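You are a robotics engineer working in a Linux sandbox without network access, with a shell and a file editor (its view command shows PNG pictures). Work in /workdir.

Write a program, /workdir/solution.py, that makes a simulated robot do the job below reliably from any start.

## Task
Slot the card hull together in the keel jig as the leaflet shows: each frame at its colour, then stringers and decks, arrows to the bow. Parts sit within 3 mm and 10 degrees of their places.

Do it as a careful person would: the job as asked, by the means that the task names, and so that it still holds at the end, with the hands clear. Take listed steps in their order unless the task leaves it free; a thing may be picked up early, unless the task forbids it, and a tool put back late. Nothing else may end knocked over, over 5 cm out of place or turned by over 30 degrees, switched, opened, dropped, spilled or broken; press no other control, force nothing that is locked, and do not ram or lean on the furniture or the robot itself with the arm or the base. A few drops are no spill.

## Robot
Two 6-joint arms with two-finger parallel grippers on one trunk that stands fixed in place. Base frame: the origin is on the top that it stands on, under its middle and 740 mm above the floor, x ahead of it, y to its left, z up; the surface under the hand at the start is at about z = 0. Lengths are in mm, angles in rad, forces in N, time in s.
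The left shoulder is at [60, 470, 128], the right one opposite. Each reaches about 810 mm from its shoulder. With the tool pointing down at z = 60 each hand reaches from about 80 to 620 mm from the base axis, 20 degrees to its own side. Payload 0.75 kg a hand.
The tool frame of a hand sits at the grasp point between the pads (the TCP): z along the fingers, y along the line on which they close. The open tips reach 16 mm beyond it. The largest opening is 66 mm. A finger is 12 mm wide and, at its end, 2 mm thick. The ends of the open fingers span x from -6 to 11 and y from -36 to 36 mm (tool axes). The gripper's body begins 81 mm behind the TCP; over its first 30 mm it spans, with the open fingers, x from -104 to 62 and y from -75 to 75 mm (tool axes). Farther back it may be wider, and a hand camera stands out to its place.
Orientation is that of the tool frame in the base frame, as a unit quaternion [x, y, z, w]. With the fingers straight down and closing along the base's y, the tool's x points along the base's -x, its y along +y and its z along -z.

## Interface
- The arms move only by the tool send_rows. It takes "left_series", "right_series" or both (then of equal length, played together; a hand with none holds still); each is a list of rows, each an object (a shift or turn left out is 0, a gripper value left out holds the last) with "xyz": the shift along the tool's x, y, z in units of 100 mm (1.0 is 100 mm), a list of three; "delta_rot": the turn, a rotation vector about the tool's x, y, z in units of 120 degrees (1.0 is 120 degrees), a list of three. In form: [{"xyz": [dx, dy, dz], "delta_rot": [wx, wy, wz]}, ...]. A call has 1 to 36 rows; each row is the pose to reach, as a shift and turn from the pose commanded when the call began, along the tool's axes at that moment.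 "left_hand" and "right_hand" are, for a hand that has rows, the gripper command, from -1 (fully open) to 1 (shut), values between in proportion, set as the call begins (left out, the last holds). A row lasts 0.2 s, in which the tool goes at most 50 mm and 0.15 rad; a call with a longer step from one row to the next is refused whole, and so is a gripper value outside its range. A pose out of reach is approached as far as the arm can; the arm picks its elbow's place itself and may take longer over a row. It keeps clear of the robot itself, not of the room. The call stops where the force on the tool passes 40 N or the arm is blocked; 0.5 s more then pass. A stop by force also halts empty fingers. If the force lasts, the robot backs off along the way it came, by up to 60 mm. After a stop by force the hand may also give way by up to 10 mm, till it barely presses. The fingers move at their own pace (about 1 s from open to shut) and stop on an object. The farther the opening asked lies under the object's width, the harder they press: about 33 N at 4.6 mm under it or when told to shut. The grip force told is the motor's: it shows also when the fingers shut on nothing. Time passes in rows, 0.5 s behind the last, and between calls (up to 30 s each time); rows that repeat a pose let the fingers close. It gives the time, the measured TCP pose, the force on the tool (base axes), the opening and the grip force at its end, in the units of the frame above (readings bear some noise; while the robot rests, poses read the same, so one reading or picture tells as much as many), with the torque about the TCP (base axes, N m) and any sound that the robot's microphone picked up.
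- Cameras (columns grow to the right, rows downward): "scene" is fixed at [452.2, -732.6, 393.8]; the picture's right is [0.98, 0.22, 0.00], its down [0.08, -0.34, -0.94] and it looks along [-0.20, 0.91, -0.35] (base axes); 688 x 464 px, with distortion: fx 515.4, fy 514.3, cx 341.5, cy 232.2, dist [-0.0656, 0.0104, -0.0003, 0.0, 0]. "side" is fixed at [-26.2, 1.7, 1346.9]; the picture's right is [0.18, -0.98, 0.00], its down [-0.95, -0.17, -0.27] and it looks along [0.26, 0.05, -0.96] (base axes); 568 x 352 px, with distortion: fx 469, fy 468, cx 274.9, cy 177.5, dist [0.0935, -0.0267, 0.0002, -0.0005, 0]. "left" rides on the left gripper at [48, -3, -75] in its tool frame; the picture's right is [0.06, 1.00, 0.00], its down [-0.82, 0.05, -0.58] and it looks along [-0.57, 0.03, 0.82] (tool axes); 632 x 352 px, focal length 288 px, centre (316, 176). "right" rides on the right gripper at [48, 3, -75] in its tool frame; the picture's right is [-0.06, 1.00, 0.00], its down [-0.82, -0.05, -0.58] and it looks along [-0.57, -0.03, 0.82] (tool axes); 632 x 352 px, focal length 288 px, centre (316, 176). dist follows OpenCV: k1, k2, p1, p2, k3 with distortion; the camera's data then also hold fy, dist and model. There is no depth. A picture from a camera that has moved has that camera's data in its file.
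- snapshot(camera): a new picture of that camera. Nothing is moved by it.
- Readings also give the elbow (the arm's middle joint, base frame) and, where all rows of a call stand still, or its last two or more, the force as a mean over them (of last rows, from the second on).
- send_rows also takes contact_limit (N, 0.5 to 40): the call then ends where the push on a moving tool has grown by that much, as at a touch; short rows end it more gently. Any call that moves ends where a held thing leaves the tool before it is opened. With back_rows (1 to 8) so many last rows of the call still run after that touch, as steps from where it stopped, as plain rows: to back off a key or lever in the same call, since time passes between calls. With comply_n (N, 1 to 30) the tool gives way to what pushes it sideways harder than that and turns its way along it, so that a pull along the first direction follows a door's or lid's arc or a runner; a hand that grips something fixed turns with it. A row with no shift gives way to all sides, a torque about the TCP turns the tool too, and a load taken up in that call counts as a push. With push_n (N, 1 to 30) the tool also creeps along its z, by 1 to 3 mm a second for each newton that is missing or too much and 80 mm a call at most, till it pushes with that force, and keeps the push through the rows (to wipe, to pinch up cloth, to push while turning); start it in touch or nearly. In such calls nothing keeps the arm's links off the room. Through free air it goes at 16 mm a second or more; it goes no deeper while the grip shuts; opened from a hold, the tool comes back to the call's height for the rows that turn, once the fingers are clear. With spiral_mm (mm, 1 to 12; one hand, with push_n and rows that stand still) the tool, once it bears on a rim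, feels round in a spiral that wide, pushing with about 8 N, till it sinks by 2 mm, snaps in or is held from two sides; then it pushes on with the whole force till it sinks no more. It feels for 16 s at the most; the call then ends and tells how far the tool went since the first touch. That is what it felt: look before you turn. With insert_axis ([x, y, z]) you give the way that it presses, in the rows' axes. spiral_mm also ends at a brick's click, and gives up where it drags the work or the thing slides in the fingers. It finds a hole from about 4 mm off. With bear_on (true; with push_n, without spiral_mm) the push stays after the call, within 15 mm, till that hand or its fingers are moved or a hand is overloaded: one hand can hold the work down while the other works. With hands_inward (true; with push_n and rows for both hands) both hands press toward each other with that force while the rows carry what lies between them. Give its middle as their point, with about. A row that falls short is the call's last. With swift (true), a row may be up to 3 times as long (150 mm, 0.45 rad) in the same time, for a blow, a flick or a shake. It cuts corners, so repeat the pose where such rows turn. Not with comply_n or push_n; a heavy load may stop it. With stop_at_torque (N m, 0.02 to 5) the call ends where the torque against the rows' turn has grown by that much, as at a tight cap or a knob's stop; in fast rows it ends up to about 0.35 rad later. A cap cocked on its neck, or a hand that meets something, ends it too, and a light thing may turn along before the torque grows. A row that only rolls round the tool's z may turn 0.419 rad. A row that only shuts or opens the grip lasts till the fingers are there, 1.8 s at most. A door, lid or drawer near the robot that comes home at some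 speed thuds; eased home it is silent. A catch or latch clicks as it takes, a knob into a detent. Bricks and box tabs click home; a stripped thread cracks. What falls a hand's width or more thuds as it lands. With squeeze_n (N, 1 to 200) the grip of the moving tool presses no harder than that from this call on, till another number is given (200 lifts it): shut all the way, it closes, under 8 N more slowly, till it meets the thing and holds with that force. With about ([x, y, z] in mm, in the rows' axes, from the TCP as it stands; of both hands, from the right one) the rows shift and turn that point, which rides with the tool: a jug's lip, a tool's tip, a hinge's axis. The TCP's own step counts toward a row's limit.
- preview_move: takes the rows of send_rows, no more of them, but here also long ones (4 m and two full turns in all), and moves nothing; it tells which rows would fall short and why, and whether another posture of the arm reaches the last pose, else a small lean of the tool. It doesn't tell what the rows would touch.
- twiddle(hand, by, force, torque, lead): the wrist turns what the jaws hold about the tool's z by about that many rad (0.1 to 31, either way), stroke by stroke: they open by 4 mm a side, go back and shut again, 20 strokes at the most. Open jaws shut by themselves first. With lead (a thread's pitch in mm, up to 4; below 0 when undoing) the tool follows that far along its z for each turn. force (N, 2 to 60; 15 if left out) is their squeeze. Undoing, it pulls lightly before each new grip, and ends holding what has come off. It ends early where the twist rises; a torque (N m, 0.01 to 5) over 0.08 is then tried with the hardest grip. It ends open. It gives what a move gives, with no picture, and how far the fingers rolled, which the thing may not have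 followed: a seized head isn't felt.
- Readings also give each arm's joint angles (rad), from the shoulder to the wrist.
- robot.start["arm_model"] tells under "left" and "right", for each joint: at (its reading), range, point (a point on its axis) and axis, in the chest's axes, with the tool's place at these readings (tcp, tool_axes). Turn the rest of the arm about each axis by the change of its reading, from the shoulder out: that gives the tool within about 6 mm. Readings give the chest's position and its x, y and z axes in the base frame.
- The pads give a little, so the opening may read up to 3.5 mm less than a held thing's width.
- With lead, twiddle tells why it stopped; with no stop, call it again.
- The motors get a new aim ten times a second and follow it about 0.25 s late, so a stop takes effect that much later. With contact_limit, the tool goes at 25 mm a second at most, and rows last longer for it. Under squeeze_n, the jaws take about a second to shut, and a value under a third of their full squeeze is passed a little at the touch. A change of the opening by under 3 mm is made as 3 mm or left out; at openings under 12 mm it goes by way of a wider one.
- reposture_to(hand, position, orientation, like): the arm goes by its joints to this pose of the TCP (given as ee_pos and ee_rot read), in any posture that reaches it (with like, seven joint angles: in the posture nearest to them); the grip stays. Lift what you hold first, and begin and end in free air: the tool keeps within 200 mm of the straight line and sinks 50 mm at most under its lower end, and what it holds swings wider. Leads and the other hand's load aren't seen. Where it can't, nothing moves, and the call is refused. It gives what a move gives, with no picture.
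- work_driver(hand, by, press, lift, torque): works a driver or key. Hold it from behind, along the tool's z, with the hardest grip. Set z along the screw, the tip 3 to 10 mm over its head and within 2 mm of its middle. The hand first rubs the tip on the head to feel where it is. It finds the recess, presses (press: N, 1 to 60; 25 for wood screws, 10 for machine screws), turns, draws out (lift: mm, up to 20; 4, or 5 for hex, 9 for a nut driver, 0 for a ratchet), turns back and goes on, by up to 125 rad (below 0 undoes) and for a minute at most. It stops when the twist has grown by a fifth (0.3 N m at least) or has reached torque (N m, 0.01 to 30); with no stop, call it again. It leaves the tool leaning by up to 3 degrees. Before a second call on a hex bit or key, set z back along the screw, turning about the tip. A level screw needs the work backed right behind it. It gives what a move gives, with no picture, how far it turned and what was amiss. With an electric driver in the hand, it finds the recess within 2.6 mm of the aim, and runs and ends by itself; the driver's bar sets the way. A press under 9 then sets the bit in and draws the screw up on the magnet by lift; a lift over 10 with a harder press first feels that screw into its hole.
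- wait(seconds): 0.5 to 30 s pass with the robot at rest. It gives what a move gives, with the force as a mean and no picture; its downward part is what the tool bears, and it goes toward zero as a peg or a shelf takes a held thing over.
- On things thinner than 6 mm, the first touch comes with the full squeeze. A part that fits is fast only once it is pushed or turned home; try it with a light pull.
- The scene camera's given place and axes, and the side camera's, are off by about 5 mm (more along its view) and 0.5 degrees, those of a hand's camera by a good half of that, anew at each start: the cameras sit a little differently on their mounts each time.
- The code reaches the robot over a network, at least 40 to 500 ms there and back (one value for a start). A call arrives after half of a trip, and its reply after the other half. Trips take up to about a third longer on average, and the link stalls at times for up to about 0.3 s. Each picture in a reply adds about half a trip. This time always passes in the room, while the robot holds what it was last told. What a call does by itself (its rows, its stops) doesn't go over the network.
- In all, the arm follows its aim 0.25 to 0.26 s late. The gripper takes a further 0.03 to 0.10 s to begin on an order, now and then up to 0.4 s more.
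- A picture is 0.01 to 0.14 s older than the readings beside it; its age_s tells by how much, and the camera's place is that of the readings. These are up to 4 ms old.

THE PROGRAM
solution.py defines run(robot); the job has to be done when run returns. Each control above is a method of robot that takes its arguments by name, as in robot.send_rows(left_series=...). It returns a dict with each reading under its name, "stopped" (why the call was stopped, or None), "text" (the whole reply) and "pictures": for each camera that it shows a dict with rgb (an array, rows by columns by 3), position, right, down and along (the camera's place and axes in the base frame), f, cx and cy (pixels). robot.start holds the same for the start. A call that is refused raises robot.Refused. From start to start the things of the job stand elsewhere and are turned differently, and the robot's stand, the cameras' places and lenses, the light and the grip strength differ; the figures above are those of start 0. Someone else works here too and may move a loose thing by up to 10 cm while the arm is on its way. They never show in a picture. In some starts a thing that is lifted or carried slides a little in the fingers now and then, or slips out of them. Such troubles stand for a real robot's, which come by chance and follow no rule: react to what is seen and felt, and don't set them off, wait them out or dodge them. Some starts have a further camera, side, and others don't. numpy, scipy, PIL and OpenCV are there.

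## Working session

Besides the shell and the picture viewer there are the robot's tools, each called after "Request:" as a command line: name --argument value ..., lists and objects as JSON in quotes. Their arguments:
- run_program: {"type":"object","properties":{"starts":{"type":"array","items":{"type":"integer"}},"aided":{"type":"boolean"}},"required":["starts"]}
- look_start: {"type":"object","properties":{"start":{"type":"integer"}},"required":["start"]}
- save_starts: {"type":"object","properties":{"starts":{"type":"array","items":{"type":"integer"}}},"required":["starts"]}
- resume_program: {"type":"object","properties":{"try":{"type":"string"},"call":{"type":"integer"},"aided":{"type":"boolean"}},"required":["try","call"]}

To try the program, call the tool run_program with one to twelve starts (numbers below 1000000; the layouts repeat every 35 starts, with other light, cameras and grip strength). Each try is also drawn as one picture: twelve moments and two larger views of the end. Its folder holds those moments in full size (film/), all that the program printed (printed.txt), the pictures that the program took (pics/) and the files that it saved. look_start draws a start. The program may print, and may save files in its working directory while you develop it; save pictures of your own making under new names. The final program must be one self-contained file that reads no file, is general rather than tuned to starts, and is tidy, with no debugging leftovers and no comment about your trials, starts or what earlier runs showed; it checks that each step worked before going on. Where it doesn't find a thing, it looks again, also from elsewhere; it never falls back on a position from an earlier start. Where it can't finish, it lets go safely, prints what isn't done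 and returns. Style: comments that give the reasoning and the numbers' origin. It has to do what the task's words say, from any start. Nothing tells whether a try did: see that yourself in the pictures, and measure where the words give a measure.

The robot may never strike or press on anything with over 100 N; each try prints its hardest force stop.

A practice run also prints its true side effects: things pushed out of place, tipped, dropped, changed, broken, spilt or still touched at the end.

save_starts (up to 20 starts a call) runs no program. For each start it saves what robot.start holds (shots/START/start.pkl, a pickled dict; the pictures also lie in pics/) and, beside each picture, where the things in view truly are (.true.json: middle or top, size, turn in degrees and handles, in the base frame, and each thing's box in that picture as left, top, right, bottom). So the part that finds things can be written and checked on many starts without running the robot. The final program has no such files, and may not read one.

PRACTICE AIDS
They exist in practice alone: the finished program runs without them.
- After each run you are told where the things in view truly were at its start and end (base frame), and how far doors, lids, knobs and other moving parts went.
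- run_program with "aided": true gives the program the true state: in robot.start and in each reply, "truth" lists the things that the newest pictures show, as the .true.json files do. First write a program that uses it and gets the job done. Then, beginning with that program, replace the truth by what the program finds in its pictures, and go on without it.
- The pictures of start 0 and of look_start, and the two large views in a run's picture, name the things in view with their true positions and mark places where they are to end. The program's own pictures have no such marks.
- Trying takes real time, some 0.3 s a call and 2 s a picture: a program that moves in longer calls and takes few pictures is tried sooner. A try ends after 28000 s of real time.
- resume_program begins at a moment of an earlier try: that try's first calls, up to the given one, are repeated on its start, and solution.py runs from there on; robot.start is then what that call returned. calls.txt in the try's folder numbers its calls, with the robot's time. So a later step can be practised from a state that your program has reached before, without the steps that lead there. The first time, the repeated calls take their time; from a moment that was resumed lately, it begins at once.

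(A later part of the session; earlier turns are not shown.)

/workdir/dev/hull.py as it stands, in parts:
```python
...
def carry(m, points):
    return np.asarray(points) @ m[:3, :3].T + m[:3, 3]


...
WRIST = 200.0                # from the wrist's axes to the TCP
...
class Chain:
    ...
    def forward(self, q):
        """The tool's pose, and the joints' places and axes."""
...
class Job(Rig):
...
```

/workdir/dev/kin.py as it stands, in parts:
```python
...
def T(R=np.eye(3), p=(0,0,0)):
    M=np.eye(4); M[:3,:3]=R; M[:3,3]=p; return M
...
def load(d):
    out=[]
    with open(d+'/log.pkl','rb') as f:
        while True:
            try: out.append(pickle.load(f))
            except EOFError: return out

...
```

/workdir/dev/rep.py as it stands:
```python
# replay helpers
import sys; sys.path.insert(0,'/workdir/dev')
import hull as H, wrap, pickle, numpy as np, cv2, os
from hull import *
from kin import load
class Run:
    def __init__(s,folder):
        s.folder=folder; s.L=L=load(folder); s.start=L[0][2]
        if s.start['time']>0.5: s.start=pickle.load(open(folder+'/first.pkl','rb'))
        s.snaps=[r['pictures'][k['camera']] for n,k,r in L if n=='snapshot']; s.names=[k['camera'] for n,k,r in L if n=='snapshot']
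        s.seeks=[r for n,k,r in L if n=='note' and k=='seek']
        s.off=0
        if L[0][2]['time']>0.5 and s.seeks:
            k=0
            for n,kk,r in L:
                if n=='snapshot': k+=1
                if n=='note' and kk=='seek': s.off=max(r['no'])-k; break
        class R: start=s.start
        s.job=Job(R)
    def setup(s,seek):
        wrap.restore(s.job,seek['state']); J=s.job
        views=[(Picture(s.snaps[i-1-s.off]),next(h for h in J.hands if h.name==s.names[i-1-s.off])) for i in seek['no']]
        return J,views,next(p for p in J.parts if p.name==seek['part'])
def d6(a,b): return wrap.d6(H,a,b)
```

```bash
cd /workdir/dev; cat > fr2.py <<'X'
from rep import *
np.set_printoptions(suppress=True,linewidth=200,precision=2)
out=pickle.load(open('../g/fr.pkl','rb'))
class R: start=pickle.load(open('../shots/0/start.pkl','rb'))
J=Job(R); D=[]
for k,(f,rows) in enumerate(out):
    for r in rows:
        h=J.hands[int(r[0]<0)]; q=r[1:7]; F=r[13:16]
        tool,pl,ax=h.chain.forward(q); w=carry(tool,(0,0,-WRIST))
        tw=np.cross(ax[:3],w-pl[:3])/1000@F
        D.append((k,r[0],*q,*F,norm(F),*tw,norm(w-pl[1]),tool[2,3],-tool[2,2],r[-1]))
D=np.array(D); pickle.dump(D,open('../g/fr2.pkl','wb'))
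print(np.percentile(D[:,12:15],[0.2,1,5,25,50,75,95,99,99.8],0))
for lo in np.arange(.3,1.3,.05):
    a=D[(D[:,4]>=lo)&(D[:,4]<lo+.05)]
    if len(a): print(f'{lo:.2f}',len(a),np.percentile(a[:,11],[50,75,90,97,100]),'stops',a[:,-1].sum(),np.percentile(a[:,12:15],[2,98],0).T.ravel())
for k in range(12):
    for s in (1,-1):
        a=D[(D[:,0]==k)&(D[:,1]==s)]; print(out[k][0][-7:],s,np.percentile(a[:,12:15],[2,98],0).T.ravel(), 'min elbow',a[:,4].min().round(2))
X
python3 fr2.py; cat > /tmp/x.py <<'X'
import cv2,numpy as np,glob
ims=[cv2.resize(cv2.imread(f'/workdir/shots/{s}/pics/000_scene.png'),(258,174),interpolation=cv2.INTER_AREA) for s in range(35)]
for s,i in enumerate(ims): cv2.putText(i,str(s),(3,14),0,.5,(0,255,255),1)
ims.append(np.zeros_like(ims[0]))
cv2.imwrite('/workdir/v/a.png',np.vstack([np.hstack(ims[i:i+6]) for i in range(0,36,6)]))
X
python3 /tmp/x.py
```

```text
[[-1.02 -7.22 -6.03]
 [-0.76 -5.71 -4.76]
 [-0.55 -3.55 -2.75]
 [-0.25 -2.09 -1.97]
 [ 0.   -1.05  0.05]
 [ 0.26  2.99  2.28]
 [ 0.6   4.26  2.86]
 [ 0.89  4.74  3.06]
 [ 1.21  5.08  3.24]]
0.35 1 [10.81 10.81 10.81 10.81 10.81] stops 0.0 [ 0.34  0.34 -1.64 -1.64 -1.13 -1.13]
0.40 14 [32.44 33.47 34.6  36.01 36.79] stops 0.0 [-0.62  0.82 -2.62  3.51 -0.42  0.87]
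0.45 10 [32.   34.93 35.66 35.74 35.78] stops 0.0 [-0.34  0.38 -2.34  3.63 -0.37  1.75]
0.50 13 [33.16 35.57 35.7  35.83 35.88] stops 2.0 [-0.48  0.53 -2.7  -1.02  0.16  1.09]
0.55 15 [26.34 34.12 35.23 35.93 36.12] stops 5.0 [-0.72  0.61 -2.1   1.75 -0.8   1.19]
0.60 12 [32.26 33.41 36.17 37.09 37.4 ] stops 1.0 [-0.68  0.95 -2.73  2.78 -0.31  1.34]
0.65 23 [33.42 36.25 36.53 37.93 39.9 ] stops 1.0 [-0.49  0.94 -2.44  4.55 -0.79  2.37]
0.70 54 [29.92 33.24 34.8  36.33 36.94] stops 0.0 [-0.79  0.39 -2.8   4.75 -2.12  2.73]
0.75 50 [25.03 30.33 32.85 35.38 37.09] stops 0.0 [-1.08  0.72 -2.69  5.1  -2.02  2.95]
0.80 63 [14.03 26.42 31.29 33.19 34.2 ] stops 0.0 [-0.56  0.73 -4.73  4.73 -3.42  2.85]
0.85 82 [ 9.4  21.21 28.38 31.3  33.08] stops 0.0 [-0.65  0.82 -4.57  4.75 -2.88  2.77]
0.90 105 [ 9.26 16.55 26.3  28.94 29.85] stops 0.0 [-0.65  0.64 -4.52  4.86 -3.53  2.93]
0.95 75 [ 9.74 19.75 26.77 28.48 29.34] stops 0.0 [-0.69  0.77 -4.62  4.95 -3.62  2.96]
1.00 61 [ 9.81 22.67 25.62 27.01 28.34] stops 0.0 [-0.77  0.59 -4.59  4.67 -3.43  2.87]
1.05 85 [ 8.94 12.46 23.47 25.21 27.44] stops 0.0 [-0.7   0.72 -4.85  4.86 -3.53  2.87]
1.10 67 [ 9.37 15.55 21.81 26.21 27.11] stops 0.0 [-0.56  0.81 -4.91  4.64 -3.82  2.94]
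1.15 37 [ 9.1  10.95 20.92 23.53 27.61] stops 0.0 [-0.69  0.49 -4.79  4.55 -3.65  2.93]
1.20 54 [ 9.4  19.3  22.17 24.25 24.57] stops 0.0 [-0.64  0.58 -5.03  4.47 -3.64  2.84]
1.25 59 [ 9.01 11.72 20.45 22.81 23.13] stops 0.0 [-0.54  0.63 -3.51  4.6  -2.46  3.07]
_start0 1 [-0.66  0.71 -5.9   4.4  -4.85  2.5 ] min elbow 0.6
_start0 -1 [-0.6   1.06 -4.46  4.57 -2.72  2.71] min elbow 0.4
_start1 1 [-0.71  0.65 -5.26  4.33 -4.89  3.07] min elbow 0.54
_start1 -1 [-0.63  0.8  -4.25  4.9  -2.74  2.63] min elbow 0.54
start11 1 [-0.63  0.6  -4.29  4.59 -3.22  2.57] min elbow 0.65
start11 -1 [-0.79  0.53 -3.97  4.41 -3.05  2.66] min elbow 0.71
start12 1 [-0.67  0.62 -5.16  4.76 -4.09  2.9 ] min elbow 0.74
start12 -1 [-0.6   0.6  -4.16  4.54 -2.49  2.38] min elbow 0.85
start17 1 [-0.73  0.62 -5.    4.5  -3.97  2.87] min elbow 0.6
start17 -1 [-0.49  0.84 -4.25  4.72 -2.57  2.67] min elbow 0.49
_start2 1 [-0.65  0.76 -5.92  4.65 -4.35  3.14] min elbow 0.4
_start2 -1 [-0.58  0.99 -4.77  4.2  -4.01  3.04] min elbow 0.54
start29 1 [-0.69  0.75 -4.44  4.78 -3.4   2.73] min elbow 0.48
start29 -1 [-0.56  0.69 -4.7   4.31 -3.84  3.12] min elbow 0.51
_start3 1 [-0.65  0.84 -3.8   4.53 -3.35  3.02] min elbow 0.65
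_start3 -1 [-0.43  0.84 -3.67  4.52 -2.61  2.44] min elbow 0.5
start30 1 [-0.7   0.7  -5.64  4.45 -4.97  2.79] min elbow 0.54
start30 -1 [-0.65  0.72 -4.75  4.14 -4.    2.99] min elbow 0.5
start32 1 [-0.63  0.88 -3.8   4.68 -3.08  3.02] min elbow 0.3
start32 -1 [-0.43  0.72 -4.69  4.29 -2.38  2.78] min elbow 0.59
_start5 1 [-0.63  0.61 -3.44  4.47 -3.98  3.2 ] min elbow 0.53
_start5 -1 [-0.52  0.88 -4.47  4.52 -3.7   2.9 ] min elbow 0.48
_start7 1 [-0.66  0.77 -3.81  4.32 -3.81  2.92] min elbow 0.4
_start7 -1 [-0.79  0.7  -5.73  4.66 -4.21  2.81] min elbow 0.53
```

View /workdir/v/a.png

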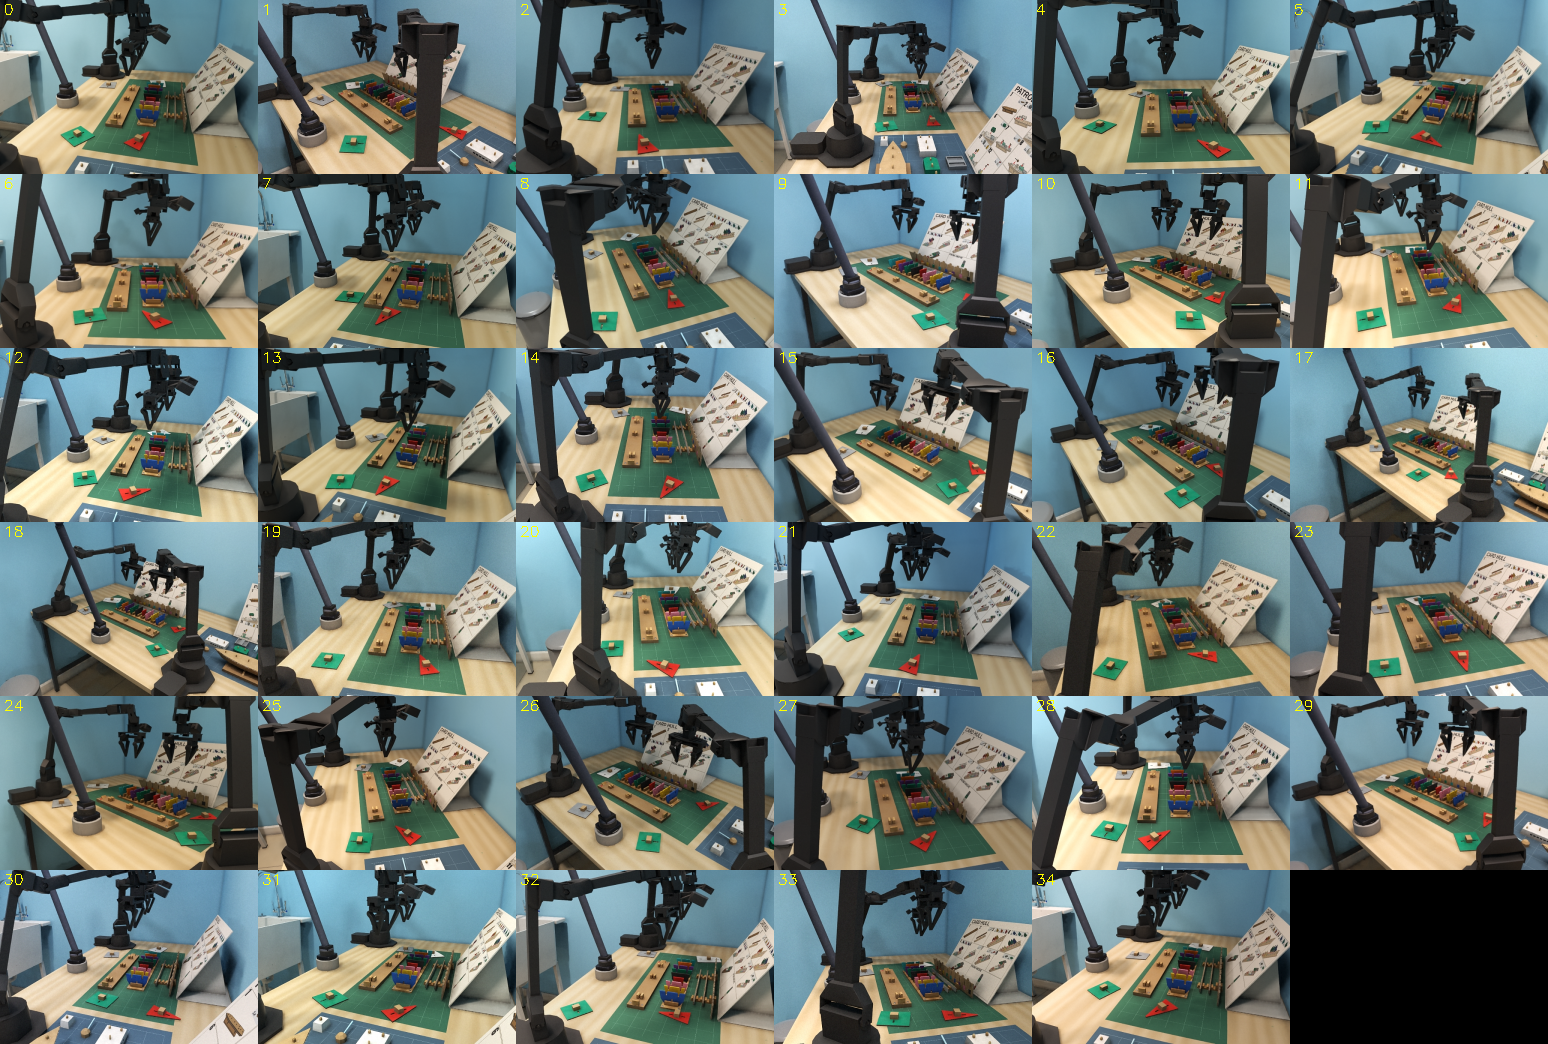

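```bash
cd /workdir
sed -n '/FIT_IN.*far stringer/,/FIT_IN.*bow deck/p' runs/013_start0/printed.txt | cut -c1-215 | sed 's/  */ /g'; for s in 1 2 3 5 7 11 12 17 29 30; do echo $s; grep -B1 "FIT_IN.*near str\|FIT_IN.*bow deck" runs/013_start$s/printed.txt | grep see | head -2 | sed 's/.*| hull/hull/'; done
```

```text
FIT_IN [c286] far stringer
TAKE [c286] far stringer
 414.3 c287 r 8 to [-197. -146.8 163.3] miss [ 0.7 -0.7 1.7 0.2 -0.3 -0.1] open 65.9 grip 0.1 F [ 0. 1. -8.]
PICK [c287] left far stringer grasp [ 0. 42. 8.] z [0.0, 0.0, -1.0]
 417.2 c288 l 11 to [ 73.7 38.7 104.8] miss [-0.6 -0.5 -1.1 0.3 0. 0.2] open 65.9 grip 0.1 F [-20. 17. -5.]
 see 111l 0.70/763 0.1s (0.6 0.2) | far 0.81/102 by [-0.1 0.2 0. 0. 0. 0.2] at [73.9 0.2 5.8] 0.2
 419.7 c290 l 6 to [73.5 38.9 54.6] miss [-0.8 0.6 -3. 0.3 0.3 0.1] open 22.1 grip 0.2 F [ 2. -3. 7.]
 see 112l 0.71/411 0.1s (0.3 0.1) | far 0.80/153 by [-0. -0. 0.1 0. 0.1 -0.1] at [73.9 0.2 5.8] 0.0
 421.5 c292 l 4 to [73.6 38.9 29.7] miss [-0.1 0.5 -2. 0.2 0.4 0.2] open 22.1 grip 0.1 F [ 0. -3. 5.]
 see 113l 0.69/388 0.1s (0.1 0.1)
 424.0 c294 l 2 to [73.7 38.9 29.8] miss [ 1.5 -0.6 0.6 -0.3 0. 0.2] open 22.1 grip 0.1 F [ 7. -7. -6.]
 425.2 c295 l 2 to [73.7 38.9 29.8] miss [ 0.3 1.4 -0.5 0.1 -0.2 -0.1] open 22.1 grip 0.1 F [ 9. -7. -4.]
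 427.1 c296 l 6 to [74. 40.3 29.3] miss [ 0.1 -0. 0.3 -0. -0. -0. ] open 2.7 grip 32.5 F [ 3. -3. -0.]
 429.0 c297 l 5 to [74.1 40.3 54.6] miss [ 0.8 0.3 -0.4 -0.1 0.1 0.2] open 2.7 grip 33.0 F [ 0. 0. -8.]
 430.9 c298 l 6 to [ 74.9 40.6 114.8] miss [ 0.2 -0.3 -1.3 -0.1 -0.1 -0.2] open 2.7 grip 33.2 F [-0. 0. -8.]
 433.4 c299 l 9 to [-96.2 1.6 112.3] miss [-0.6 0.8 -0.9 0.3 0.3 0.1] open 2.7 grip 32.1 F [ 10. -16. 1.]
 434.3 c300 r 1 to [-197. -146.8 163.3] miss [ 0.1 -2.4 0. -0. -0. -0.2] open 65.9 grip 0.1 F [0. 1. 5.]
 see 114r 115l 0.66/328 0.69/473 0.2s (0.9 0.2) (1.0 0.2) | hull [-0. 0.4 -0.2 -0.1] | far 0.67/147 0.76/109 by [-0.1 0.4 -0.3 -0.2 0.1 -0.1] off [-1.8 1.4 38.2 0.2 0.3 0. ]
SET_IN [c302] left far stringer
 437.3 c303 l 4 to [-96.1 1.2 94.5] miss [ 0.3 1.4 -1.4 0.1 0.2 0. ] open 2.7 grip 33.1 F [ 0. -1. 5.]
 see 116r 117l 0.67/338 0.68/459 0.3s (0.3 0.1) (0.5 0.0) | hull [ 0. 0.5 -0.2 -0.1] | far 0.71/157 0.75/108 by [ 0. -0.2 0.3 0. 0.1 0. ] off [-1.1 0.8 19.2 0.2 0.1 0.1]
 440.1 c306 l 5 to [-96.1 1.5 78.3] miss [ 0.5 1.5 -0.8 0.2 0. 0. ] open 2.7 grip 33.6 F [ 1. -2. 6.]
 441.3 c307 l 3 to [-96.1 1.5 71.3] miss [ 0.4 0.9 1.7 -0.1 -0.1 0.2] open 2.7 grip 33.2 F [ 2. -0. 8.]
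 see 118r 119l 0.66/386 0.70/484 0.2s (0.4 0.1) (0.2 0.1) | hull [-0.1 0.3 -0.2 -0.3] | far 0.67/100 0.74/108 by [ 0. 0.5 -0.3 0. -0.2 -0. ] off [-0.2 0.6 -0.8 0. -0.2 0.2]
LET_GO [c309] left far stringer keel
 444.1 c310 l 6 to [-96.9 1.4 72.8] miss [ 0.1 0.4 -0.7 0. 0.1 -0. ] open 15.8 grip 0.0 F [-3. 6. -4.]
 445.6 c311 l 3 to [-96.8 1.8 87.1] miss [ 0.4 0.1 0.4 -0.1 -0.1 -0.1] open 15.8 grip 0.1 F [ 1. -0. -8.]
 446.9 c312 l 3 to [-96.4 1.9 114.8] miss [-0.7 1.2 0.1 -0. 0. -0. ] open 15.8 grip 0.1 F [-0. 0. -7.]
 see 120r 121l 0.64/425 0.71/445 0.3s (0.2 0.1) (0.3 0.1) | hull [-0.1 0.2 -0.2 1.9] | far 0.75/108 0.65/148 by [ 0.5 0. -0.1 -0.1 -0.2 -0. ] off [ 0.2 0.6 -0.9 -0.1 -0.4 0.2]
FIT_IN [c314] near stringer
TAKE [c314] near stringer
PICK [c314] left near stringer grasp [ 0. 42. 8.] z [0.0, 0.0, -1.0]
 455.5 c315 l 33 to [105.3 44.9 104.8] miss [ 1.1 1.6 -0.5 -0. 0. 0.1] open 65.7 grip 0.1 F [-22. 18. -5.]
 see 122l 0.69/656 0.1s (1.2 0.2) | near 0.76/87 by [0.5 0.2 0. 0.1 0. 0.2] at [106.5 -0.2 5.9] 0.2
 457.8 c317 l 6 to [105.7 45.1 54.7] miss [-1.5 0.2 -2.1 -0.1 0.4 0.2] open 22.1 grip 0.1 F [ 4. -3. 5.]
 see 123l 0.71/411 0.1s (0.4 0.1) | near 0.77/106 by [-0. 0. 0. 0.1 0. 0. ] at [106.5 -0.2 6. ] 0.3
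 459.6 c319 l 4 to [105.7 45.1 29.8] miss [-1.4 0.9 -2.5 0.3 0.6 0.1] open 22.1 grip 0.0 F [-3. 3. 4.]
 see 124l 0.72/305 0.1s (0.2 0.1)
 461.3 c321 l 3 to [105.7 44.9 29.9] miss [ 0. 0.1 -0.7 -0.1 0.2 0.1] open 22.1 grip 0.0 F [-18. 15. -3.]
 463.2 c322 l 6 to [105.7 45. 29.2] miss [ 0.1 -0. 0.6 0. -0. -0.1] open 2.7 grip 32.2 F [-5. 3. -0.]
 465.3 c323 l 5 to [105.8 45. 54.8] miss [ 0.5 -0.3 0.3 -0.2 -0.3 -0. ] open 2.7 grip 32.8 F [-1. -0. -8.]
 467.2 c324 l 6 to [106.4 44.7 114.8] miss [ 0. 0.1 -4.2 0.1 0.1 -0. ] open 2.7 grip 33.3 F [-17. 14. -6.]
 470.5 c325 l 13 to [-138.2 6.6 112. ] miss [ 0.7 -1. 1.4 -0.1 0. -0.1] open 2.7 grip 33.0 F [ 9. -16. 1.]
 471.6 c326 r 2 to [-213.9 -121.1 157.3] miss [-0.3 -2.3 -0.4 -0.2 -0.3 0.1] open 65.9 grip 0.0 F [ 0. -13. -4.]
 see 125r 126l 0.63/304 0.71/464 0.2s (0.5 0.1) (0.8 0.2) | hull [-0.3 0.3 -0.2 1.9] | near 0.60/184 0.70/88 by [-0.2 -0.6 -0.3 -0.3 0.2 -0.1] off [-0.1 -0.4 39.9 -0.3 0.2 -0.1]
SET_IN [c328] left near stringer
 474.5 c329 l 5 to [-138.3 7.3 95.2] miss [-0.3 0.1 -0.3 -0.1 -0.2 -0.2] open 2.7 grip 33.1 F [ 1. -3. 5.]
 see 127r 128l 0.66/368 0.68/395 0.2s (0.5 0.1) (0.2 0.0) | hull [-0.3 0.4 -0.2 1.9] | near 0.68/191 0.72/93 by [-0. 0.2 -0. 0. 0.3 0.1] off [-0.6 1.1 20.7 -0.3 0. 0.1]
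 477.0 c332 l 5 to [-138.2 7.2 79.2] miss [ 0.1 -0.5 1.1 -0.1 -0.2 -0.3] open 2.7 grip 32.7 F [-0. 1. 6.]
 478.5 c333 l 4 to [-138.2 7.2 72.2] miss [-0.5 -0.8 3.7 -0.3 -0.2 -0.1] open 2.7 grip 33.3 F [-0. -1. 9.]
FEEL_IN [c333] left near stringer 
 485.4 c334 l 31 to [-138.2 7.2 72.9] miss [-1.3 0.8 -0.4 0.2 0.2 0.2] open 2.7 grip 33.4 F [-2. -1. 7.]
 486.7 c335 l 2 to [-138.2 7.2 72.2] miss [-0.1 -1.7 1.7 -0.1 -0.1 -0.1] open 2.7 grip 33.3 F [-8. 13. 3.]
 see 129r 130l 0.65/357 0.70/269 0.2s (0.1 0.1) (0.2 0.1) | hull [-0.3 -0.2 -0.2 1.4] | near 0.72/165 0.73/91 by [ 0.2 0.1 0.9 -1. 0.3 0.3] off [ 0.2 0.1 1. -1.2 0.8 0.3]
 489.7 c338 l 5 to [-138.8 6.1 94.9] miss [ 1.4 -1.2 1.6 -0.3 -0.2 0. ] open 2.7 grip 33.2 F [ 1. -0. -9.]
 see 131r 132l 0.65/368 0.69/413 0.2s (0.2 0.0) (0.1 0.1) | hull [-0.2 -0.5 -0.2 1.9] | near 0.64/197 0.75/91 by [-0.3 0.2 -0.2 0.1 0.3 -0.3] off [ 0.4 -0.1 22.8 -0.4 -0.4 -0.2]
 493.2 c341 l 6 to [-138.3 5.7 79.3] miss [-1.4 -1. 1.6 -0.4 0.1 0. ] open 2.7 grip 32.6 F [ 0. -2. 7.]
 494.7 c342 l 4 to [-138.3 5.7 72.3] miss [-0.6 -0.6 3.6 -0.2 -0.1 -0.1] open 2.7 grip 32.2 F [-2. 2. 9.]
FEEL_IN [c342] left near stringer 
 501.6 c343 l 31 to [-138.3 5.7 72.5] miss [-1.1 1.7 -0.2 0.4 0.1 0. ] open 2.7 grip 33.2 F [-2. 2. 7.]
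 502.9 c344 l 2 to [-138.3 5.7 72.3] miss [-0.3 -0.8 1.2 0.1 -0. 0. ] open 2.7 grip 33.1 F [-7. 15. 1.]
 see 133r 134l 0.65/352 0.68/273 0.3s (0.3 0.1) (0.1 0.0) | hull [-0.1 -0.7 -0.1 0.8] | near 0.71/162 0.71/88 by [ 0. -0.1 1. -0.6 0.2 0.1] off [ 0.2 0.4 0.7 -0.7 1.3 0.3]
 505.9 c347 l 5 to [-139.4 5.4 94.4] miss [ 0.3 -0.4 1.8 0. -0.3 -0.1] open 2.7 grip 33.2 F [-0. 0. -9.]
 see 135r 136l 0.64/366 0.68/416 0.2s (0.1 0.0) (0.2 0.0) | hull [-0.1 -0.6 -0.1 1.5] | near 0.66/199 0.71/78 by [-0.1 -3. -0.2 0. 0.2 -0.1] off [-0.7 -2.9 22.9 -0.2 -0.8 -0.1]
 508.4 c350 l 2 to [-138.6 8.5 94.9] miss [-0.2 1.7 -2. 0.6 0.1 -0.3] open 2.7 grip 32.6 F [ 3. -9. -1.]
 510.5 c351 l 5 to [-138.6 8.5 78.9] miss [ 0.3 0.3 -1.3 -0. -0.1 0.1] open 2.7 grip 33.9 F [ 1. -4. 5.]
 511.8 c352 l 3 to [-138.6 8.5 71.9] miss [-0.4 0.1 1.4 -0.1 0. 0.1] open 2.7 grip 33.4 F [ 1. -0. 7.]
 see 137r 138l 0.65/345 0.67/301 0.2s (0.1 0.0) (0.2 0.0) | hull [-0.2 -0.6 -0.1 0.7] | near 0.74/160 0.73/73 by [-0.1 -0.6 0.4 0. 0.2 -0. ] off [-0.2 0.4 0.1 -0.3 1. 0.1]
LET_GO [c354] left near stringer keel
 514.5 c355 l 6 to [-139.4 9.5 73.1] miss [ 0.4 -1.3 -0.8 0.1 -0.1 -0.1] open 15.8 grip 0.1 F [ 3. -4. -3.]
 516.0 c356 l 3 to [-138.9 8.3 87.3] miss [ 0.6 -1. 2.9 -0.3 -0.4 -0.1] open 15.8 grip 0.0 F [ 1. -0. -9.]
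 517.3 c357 l 3 to [-138.4 7.3 114.9] miss [-0.6 -0.7 1.8 -0.3 -0.2 -0.1] open 15.8 grip 0.1 F [-0. -1. -8.]
 see 139r 140l 0.63/372 0.72/493 0.2s (0.1 0.0) (0.4 0.1) | hull [-0. -0.6 -0.1 -0.2] | near 0.73/174 0.75/95 by [-0. 0.1 0.1 0.2 0.6 -0.1] off [-0.2 0.5 0.2 -0.1 1.7 0. ]
FIT_IN [c359] bow deck
1
hull [-0.2  0.5 -0.2  2. ] | far 0.79/114 0.64/146 by [ 0.7  0.4 -0.3  0.4  0.2  0.2] off [ 1.2 -0.4 -0.8 -0.1 -1.8 -0. ]
hull [-0.2  0.6 -0.1 -0. ] | near 0.80/174 0.78/115 by [-0.3  0.1  0.1  0.3 -0.3  0.1] off [-0.1 -2.1 -0.2 -0.   1.4  0.2]
2
hull [-0.2  0.7 -0.1  1.9] | far 0.77/156 0.70/94 by [ 0.4 -0.  -0.1  0.3 -0.8  0.1] off [ 0.1 -1.4 -0.6  0.4 -1.2  0.2]
hull [-0.2  0.6 -0.1  0.2] | near 0.75/142 0.74/107 by [-0.   0.   0.2  0.1 -0.3  0.1] off [-0.2 -2.5 -0.  -0.   1.  -0.2]
3
hull [-0.3  0.3 -0.2  2.2] | far 0.79/107 0.67/124 by [ 0.9 -0.3 -0.3  0.2 -0.   0.2] off [ 1.6 -0.7 -1.  -0.2 -2.6  0. ]
hull [-0.3  0.3 -0.3  0.1] | near 0.75/141 0.81/126 by [-0.1  0.1  0.1  0.1  0.   0.1] off [ 0.4 -1.5 -0.1  0.1  0.4 -0. ]
5
hull [-0.1  0.5 -0.2  0.9] | far 0.69/111 0.74/114 by [ 0.6 -0.2  0.1 -0.1 -0.2 -0. ] off [ 0.4  1.8 -0.8 -0.2 -0.9 -0. ]
hull [-0.1  0.5 -0.2 -0. ] | near 0.66/89 0.78/117 by [-0.3  0.1  0.3  0.  -0.4 -0.1] off [-0.5  0.6 -0.   0.1  1.5 -0.1]
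7
hull [-0.2  0.5 -0.2  2. ] | far 0.82/106 0.57/133 by [ 0.8  0.2 -0.1  0.2 -0.3 -0. ] off [ 1.4 -2.5 -1.1 -0.1 -1.8  0. ]
hull [-0.3  0.6 -0.1 -0.1] | near 0.82/176 0.77/118 by [-0.5  0.   0.1  0.  -0.2 -0. ] off [-0.2  0.7 -0.2 -0.1  1.2 -0.1]
11
hull [-0.1 -0.4 -0.2  1.8] | far 0.79/125 0.65/129 by [ 0.5  0.1  0.   0.1 -0.5 -0. ] off [ 0.2  2.2 -0.6 -0.2 -1.   0. ]
hull [-0.1 -0.6 -0.2  0. ] | near 0.79/114 0.80/127 by [-0.2  0.2 -0.2 -0.1 -0.6  0.1] off [-0.5  1.4  0.5  0.3  1.2 -0.2]
12
hull [-0.2  0.3 -0.2  1.7] | far 0.75/48 0.67/111 by [ 0.6 -0.1 -0.2  0.   0.2  0.1] off [ 1.2 -1.4 -0.7  0.2 -1.6 -0. ]
hull [-0.2  0.2 -0.1  0.2] | near 0.72/80 0.75/112 by [-0.2  0.   0.1  0.1 -0.2 -0. ] off [ 0.1 -0.9 -0.4  0.   0.5 -0. ]
17
hull [-0.2  0.3 -0.2  2. ] | far 0.82/112 0.71/117 by [ 0.6  0.2 -0.3  0.4 -0.   0.1] off [ 1.4  0.6 -1.  -0.1 -2.1 -0. ]
hull [-0.1  0.4 -0.2  0.1] | near 0.78/148 0.79/110 by [-0.2  0.1 -0.1  0.  -0.4 -0. ] off [-0.   0.3 -0.2  0.   0.8 -0. ]
29
hull [-0.2  0.5 -0.2  0. ] | far 0.78/164 0.75/126 by [ 0.3 -0.1 -0.1  0.  -0.4  0.1] off [-0.1 -1.4 -0.6  0.2 -0.8  0.1]
hull [-0.1  0.5 -0.1  0.1] | near 0.80/165 0.79/112 by [-0.   0.   0.2 -0.2 -0.5 -0. ] off [-0.5 -1.5  0.1  0.1  0.7 -0. ]
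30
hull [-0.2 -0.4 -0.2  2. ] | far 0.81/114 0.67/112 by [ 0.6  0.2  0.3  0.1 -0.   0.1] off [ 1.6 -0.2 -1.  -0.1 -2.3  0. ]
hull [-0.2 -0.5 -0.2  0.1] | near 0.76/91 0.80/122 by [-0.2  0.1 -0.1  0.1 -0.3 -0. ] off [ 0.3 -0.1 -0.3  0.   0.3  0. ]
```

```bash
cd /workdir && wc -l src/*.py && cat src/a_head.py src/b_models.py
```

```text
   99 src/a_head.py
  194 src/b_models.py
  163 src/c_view.py
  275 src/d_world.py
  173 src/e_hand.py
  121 src/f_room.py
  125 src/g_rig.py
  107 src/h_find.py
   95 src/i_parts.py
  390 src/j_job.py
 1742 total
"""Slots the card hull together in the keel jig.

The slots are 0.6 mm wider than the card, while the hands lie millimetres and degrees from where
they are read. So nothing is done by readings alone. Models of the bench and the parts are laid over
the hand cameras' pictures, edge on edge, and one Kalman filter keeps what that tells about the arms
and the parts. While one hand sets a part in, the other watches from the side.

Lengths are in mm and angles in rad unless degrees are named. Poses are 4 x 4 matrices. The bench
frame has its origin on the table under the middle of the frame rack, y to the bow and z up.
"""
import itertools

import cv2
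import numpy as np
from numpy.linalg import inv, norm, solve
from scipy.optimize import linear_sum_assignment
from scipy.spatial import ConvexHull


# ---------------------------------------------------------------- poses

UP = np.array([0.0, 0.0, 1.0])
DOWN = np.diag([-1.0, 1.0, -1.0])  # the tool with its fingers straight down


def skew(v):
    return np.array([[0, -v[2], v[1]], [v[2], 0, -v[0]], [-v[1], v[0], 0]], float)


def rotation(vector):
    return cv2.Rodrigues(np.asarray(vector, float))[0]


def rotation_vector(matrix):
    q = quaternion(matrix)
    return q[:3] * 2 * np.arctan2(norm(q[:3]), q[3]) / max(norm(q[:3]), 1e-12)


def quaternion(m):
    """[x, y, z, w] with w >= 0, taken from the best conditioned row of the outer product."""
    trace = m[0, 0] + m[1, 1] + m[2, 2]
    outer = np.empty((4, 4))
    outer[:3, :3] = m + m.T + (1 - trace) * np.eye(3)
    outer[3] = outer[:, 3] = m[2, 1] - m[1, 2], m[0, 2] - m[2, 0], m[1, 0] - m[0, 1], 1 + trace
    q = outer[outer.diagonal().argmax()]
    return q / norm(q) * (1 if q[3] >= 0 else -1)


def from_quaternion(q):
    q = np.asarray(q, float) / norm(q)
    s = skew(q[:3])
    return np.eye(3) + 2 * q[3] * s + 2 * s @ s


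def pose(turn=np.eye(3), at=(0, 0, 0)):
    m = np.eye(4)
    m[:3, :3], m[:3, 3] = turn, at
    return m


def shift(x=0.0, y=0.0, z=0.0):
    return pose(at=(x, y, z))


def turn(x=0.0, y=0.0, z=0.0):
    """The pose that turns by a rotation vector given in degrees."""
    return pose(rotation(np.radians([x, y, z])))


def nudge(twist):
    """The pose that shifts by twist[:3] and turns by twist[3:]."""
    return pose(rotation(twist[3:]), twist[:3])


def difference(a, b):
    """The shift and turn that lead from pose a to pose b, in the axes that both are given in."""
    return np.r_[b[:3, 3] - a[:3, 3], rotation_vector(b[:3, :3] @ a[:3, :3].T)]


def adjoint(m):
    """Carries a twist from the axes of pose m to the axes that m is given in."""
    a = np.zeros((6, 6))
    a[:3, :3] = a[3:, 3:] = m[:3, :3]
    a[:3, 3:] = skew(m[:3, 3]) @ m[:3, :3]
    return a


def carry(m, points):
    return np.asarray(points) @ m[:3, :3].T + m[:3, 3]


def heading(m):
    """The turn of a pose about the vertical, in degrees; a lean does not count."""
    return np.degrees(np.arctan2(m[1, 0] - m[0, 1], m[0, 0] + m[1, 1]))


def spread(shifts, degrees):
    """Standard deviations of a pose: along x, y, z and about x, y, z."""
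    return np.r_[np.broadcast_to(shifts, 3), np.radians(np.broadcast_to(degrees, 3))]


# ---------------------------------------------------------------- models

# Colours as the cameras give them on faces that look up; upright faces are about half as bright.
# 'none' stands for whatever hides things and has no colour to rely on.
PAINT = dict(none=(128, 128, 128), table=(235, 205, 150), mat=(65, 113, 80), wood=(190, 152, 90),
             block=(200, 165, 100), card=(175, 150, 92), flute=(148, 137, 100), grey=(180, 188, 154),
             steel=(220, 220, 190), red=(220, 52, 38), orange=(222, 102, 26), yellow=(235, 180, 28),
             green=(26, 120, 75), teal=(50, 170, 150), blue=(57, 117, 205), purple=(110, 65, 125),
             pink=(238, 130, 130), black=(46, 45, 37), white=(225, 235, 208), lawn=(44, 170, 112),
             slate=(155, 163, 146), ink=(30, 30, 30))

# The kit's dimensions, here and in the functions below, are measured from close pictures of it,
# to about 0.2 mm. All card is 4 thick and all slots are 4.6 wide, most with a mouth 2.5 wider a side.
# Frames in the leaflet's order, bow to stern: half-widths at the top, 20 up, and at the foot.
FRAMES = dict(red=(21, 17.2, 10), orange=(32, 26, 17), yellow=(39, 32.5, 20), green=(44, 37.4, 23),
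              teal=(46, 40, 25), blue=(46, 40.6, 26.7), purple=(45, 39.9, 27), pink=(42, 37.2, 25),
              black=(38, 33.3, 22))
UNSLOTTED = ('red', 'orange', 'black')  # the stringers end between orange and black
STATIONS = {colour: 145 - 42 * i for i, colour in enumerate(FRAMES)}  # slots along the keel
TABS = (166, 124, 82, -2, -44, -86, -128, -170)
# Decks in the leaflet's order: colour, half-widths along it, its two slots, its place along the keel.
DECKS = dict(bow=('red', [(31.5, -52), (21, -11), (2, 52)], (10, -32), 156),
             fore=('white', [(46, -62), (44.3, -21), (39.2, 21), (32.3, 62)], (42, -42), 40),
             middle=('lawn', [(45, -41), (46, 0), (46, 41)], (21, -21), -65),
             stern=('slate', [(36.1, -51), (38, -32), (42, 10), (45, 51)], (31, -11), -159))
JIG_X = -118
KEEL_SEAT = shift(JIG_X, 5, 14)
KEEL_REST = shift(138, 5, 6)
STRINGER_RESTS = (shift(74, 0, 6), shift(106, 0, 6))
RACK_SLOTS = [shift(0, y, 6) for y in range(-160, 161, 40)]


class Shape:
    """Flat faces with a paint each, and the edges at which they meet."""

    def __init__(self):
        self.faces, self.paints, self.normals, self.lifts, self.edges = [], [], [], [], []

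    def face(self, points, paint, normal, lift=0.0):
        self.faces.append(np.asarray(points, float))
        self.paints.append(paint)
        self.normals.append(normal)
        self.lifts.append(lift)  # a print is drawn this far over what it is printed on
        return len(self.faces) - 1

    def prism(self, outline, axis, low, high, paint, rim=None):
        outline = np.array(outline, float)
        ahead = np.roll(outline, -1, 0)
        sense = np.sign(np.sum(outline[:, 0] * ahead[:, 1] - outline[:, 1] * ahead[:, 0]))
        a, b = np.insert(outline, axis, low, 1), np.insert(outline, axis, high, 1)
        foot, top = self.face(a, paint, -np.eye(3)[axis]), self.face(b, paint, np.eye(3)[axis])
        for i, d in enumerate(ahead - outline):
            j = (i + 1) % len(outline)
            normal = np.insert(sense * np.array([d[1], -d[0]]) / norm(d), axis, 0)
            side = self.face([a[i], a[j], b[j], b[i]], rim or paint, normal)
            self.edges += [(a[i], a[j], foot, side), (b[i], b[j], top, side), (a[j], b[j], side, top + 1 + j)]
        return self

    def box(self, x, y, z, paint):
        return self.prism(rectangle(x, y), 2, *z, paint)

    def mark(self, outline, axis, at, paint, facing=1, lift=0.3):
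        points = np.insert(np.array(outline, float), axis, at, 1)
        face = self.face(points, paint, facing * np.eye(3)[axis], lift)
        self.edges += [(points[i - 1], points[i], face, face) for i in range(len(points))]
        return self

    def screen(self, points):
        """A convex body that only hides what lies behind it."""
        points = np.array(points, float)
        hull = ConvexHull(points)
        for corners, plane in zip(hull.simplices, hull.equations):
            self.face(points[corners], 'none', plane[:3])
        return self

    def done(self):
        self.corners = np.vstack(self.faces)
        self.cuts = np.cumsum([0] + [len(face) for face in self.faces])
        self.normals, self.lifts = np.array(self.normals, float), np.array(self.lifts)
        self.colours = np.array([PAINT[paint] for paint in self.paints], float)
        self.starts, self.ends = (np.array([e[k] for e in self.edges]).reshape(-1, 3) for k in (0, 1))
        self.between = np.array([e[2:] for e in self.edges], int).reshape(-1, 2)
        return self


def rectangle(x, y):
    return [(x[0], y[0]), (x[1], y[0]), (x[1], y[1]), (x[0], y[1])]


def mirrored(half):
    return half + [(-across, along) for across, along in half[::-1]]


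def notch(middle, top, depth):
    """A slot with its mouth, as part of an outline that runs towards lower numbers."""
    return [(middle + x, top - z) for x, z in mirrored([(4.8, 0), (2.3, 4), (2.3, depth)])]


def bench_shape():
    shape = Shape()

    def cheeks(axis, middle, span, foot, top):
        for side in (-1, 1):
            outline = [(2.3, foot), (11.5, foot), (11.5, top), (5.3, top), (2.3, top - 3.5)]
            shape.prism([(middle + side * x, z) for x, z in outline], axis, *span, 'block')

    def screw(x, y, z):
        corners = np.arange(6) * np.pi / 3
        shape.mark(np.c_[x + 3.8 * np.cos(corners), y + 3.8 * np.sin(corners)], 2, z + 0.5, 'steel')

    shape.face(np.insert(rectangle((-900, 900), (-900, 900)), 2, 0, 1), 'table', UP, -0.3)
    shape.mark(rectangle((-180, 170), (-360, 360)), 2, 0, 'mat', lift=0)
    shape.screen([(x, y, z) for x, z in ((160, 0), (310, 260), (310, 0)) for y in (-200, 200)])  # leaflet
    # The jig: a board with three pairs of cheeks, a stop at each end and the arrow to the bow.
    shape.box((JIG_X - 32, JIG_X + 32), (-218, 202), (0, 14), 'wood')
    for y in (-165, 3, 129):
        cheeks(1, JIG_X, (y - 10, y + 10), 14, 31)
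    for stop in ([(-215.7, 14), (-205.6, 14), (-205.6, 28), (-209.6, 32), (-215.7, 32)],
                 [(179.7, 14), (191.7, 14), (191.7, 24), (186.6, 24)]):
        shape.prism(stop, 0, JIG_X - 12, JIG_X + 12, 'block')
    shape.mark([(JIG_X - 28, 176), (JIG_X - 14, 176), (JIG_X - 21, 191)], 2, 14, 'red', lift=0.1)
    # The rack of the frames, and the two rests of the stringers and the keel.
    shape.box((-35, 35), (-186, 186), (0, 6), 'wood')
    for slot in RACK_SLOTS:
        cheeks(0, slot[1, 3], (-25, 25), 6, 22)
    for side in (-1, 1):
        for x, y, z in ((JIG_X + 22 * side, -206, 14), (JIG_X + 22 * side, 190, 14),
                        (29 * side, -180, 6), (29 * side, 180, 6)):
            screw(x, y, z)
        span = (95 * side - 11, 95 * side + 11)
        shape.box((60, 152), span, (0, 6), 'wood')
        for x, top in ((74, 13), (106, 13), (138, 24)):
            cheeks(1, x, span, 6, top)
    return shape.done()


# Each part has its origin in the middle of its lower edge or face, and the bench's axes when seated.

def keel_shape():
    shape, outline = Shape(), [(-210, 0), (174, 0), (210, 52)]
    for colour, y in STATIONS.items():
        if y + 21 in TABS:
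            outline += [(y + 21 + d, z) for d, z in mirrored([(6, 52), (6, 55.5), (3.5, 60)])]
        outline += notch(y, 52, 26)
        for side in (-1, 1):
            shape.mark(rectangle((y - 8, y + 8), (8.5, 24.5)), 0, 2 * side, colour, side)
    return shape.prism(outline + [(-210, 52)], 0, -2, 2, 'card', 'flute').done()


def frame_shape(colour):
    top, waist, foot = FRAMES[colour]
    half = [(2.3, 24), (2.3, 4), (4.8, 0), (foot, 0), (waist, 20), (top, 50)]
    if colour not in UNSLOTTED:
        half += notch(22, 50, 16)
    return Shape().prism(mirrored(half), 1, -2, 2, colour).done()


def stringer_shape():
    return Shape().prism(mirrored([(139.5, 0), (142.5, 3), (142.5, 16)]), 0, -2, 2, 'grey', 'flute').done()


def deck_shape(name):
    paint, side, slots, _ = DECKS[name]
    shape = Shape().prism(mirrored(side), 2, 0, 4, paint, 'flute')
    for y in slots:
        shape.mark(rectangle((-2.3, 2.3), (y - 6.3, y + 6.3)), 2, 4, 'none')
    if name != 'bow':  # the bow deck's own point is its arrow
        shape.mark([(-3.7, slots[0] + 8.3), (3.7, slots[0] + 8.3), (0, slots[0] + 16)], 2, 4, 'ink')
    knob = np.mean(slots)
    return shape.box((-12, 12), (knob - 9, knob + 9), (4, 19), 'block').done()


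# The middle of the fingertips in the tool frame, and three straight edges of a finger that its own
# camera sees in outline (y counts from the pad). Both are measured from the hand cameras' pictures.
TIP = np.array([3.3, 0.0, 15.8])
FINGER_EDGES = (((17.4, 21.5, -29), (9.2, 4.5, 11)), ((6, 0, 15.84), (0, 0, 15.84)),
                ((-2.2, 0.2, 14), (-19, 4.9, -33)))


def finger_shape(side):
    """A finger, grown by 1 mm so that no edge is sought right at its rim."""
    wedge = [(x, y, 17) for x in (-2.5, 9.2) for y in (-0.8, 3.2)]
    knee = [(21.2, 5, -43), (21.2, 28.5, -43), (-24.5, 5, -44), (-24.5, 28.5, -44)]
    root = [(x, y, z) for x, z in ((24, -43), (32, -52), (32, -66), (-32, -66), (-25, -44)) for y in (5, 42)]
    flip = (1, side, 1)
    return Shape().screen(np.multiply(wedge + knee, flip)).screen(np.multiply(root, flip)).done()


def gripper_shape():
    """The gripper's body and wrist, as the other cameras see them."""
    return Shape().screen(list(itertools.product((-104, 62), (-75, 75), (-81, -130)))).screen(
        list(itertools.product((-40, 40), (-40, 40), (-130, -240)))).done()
```

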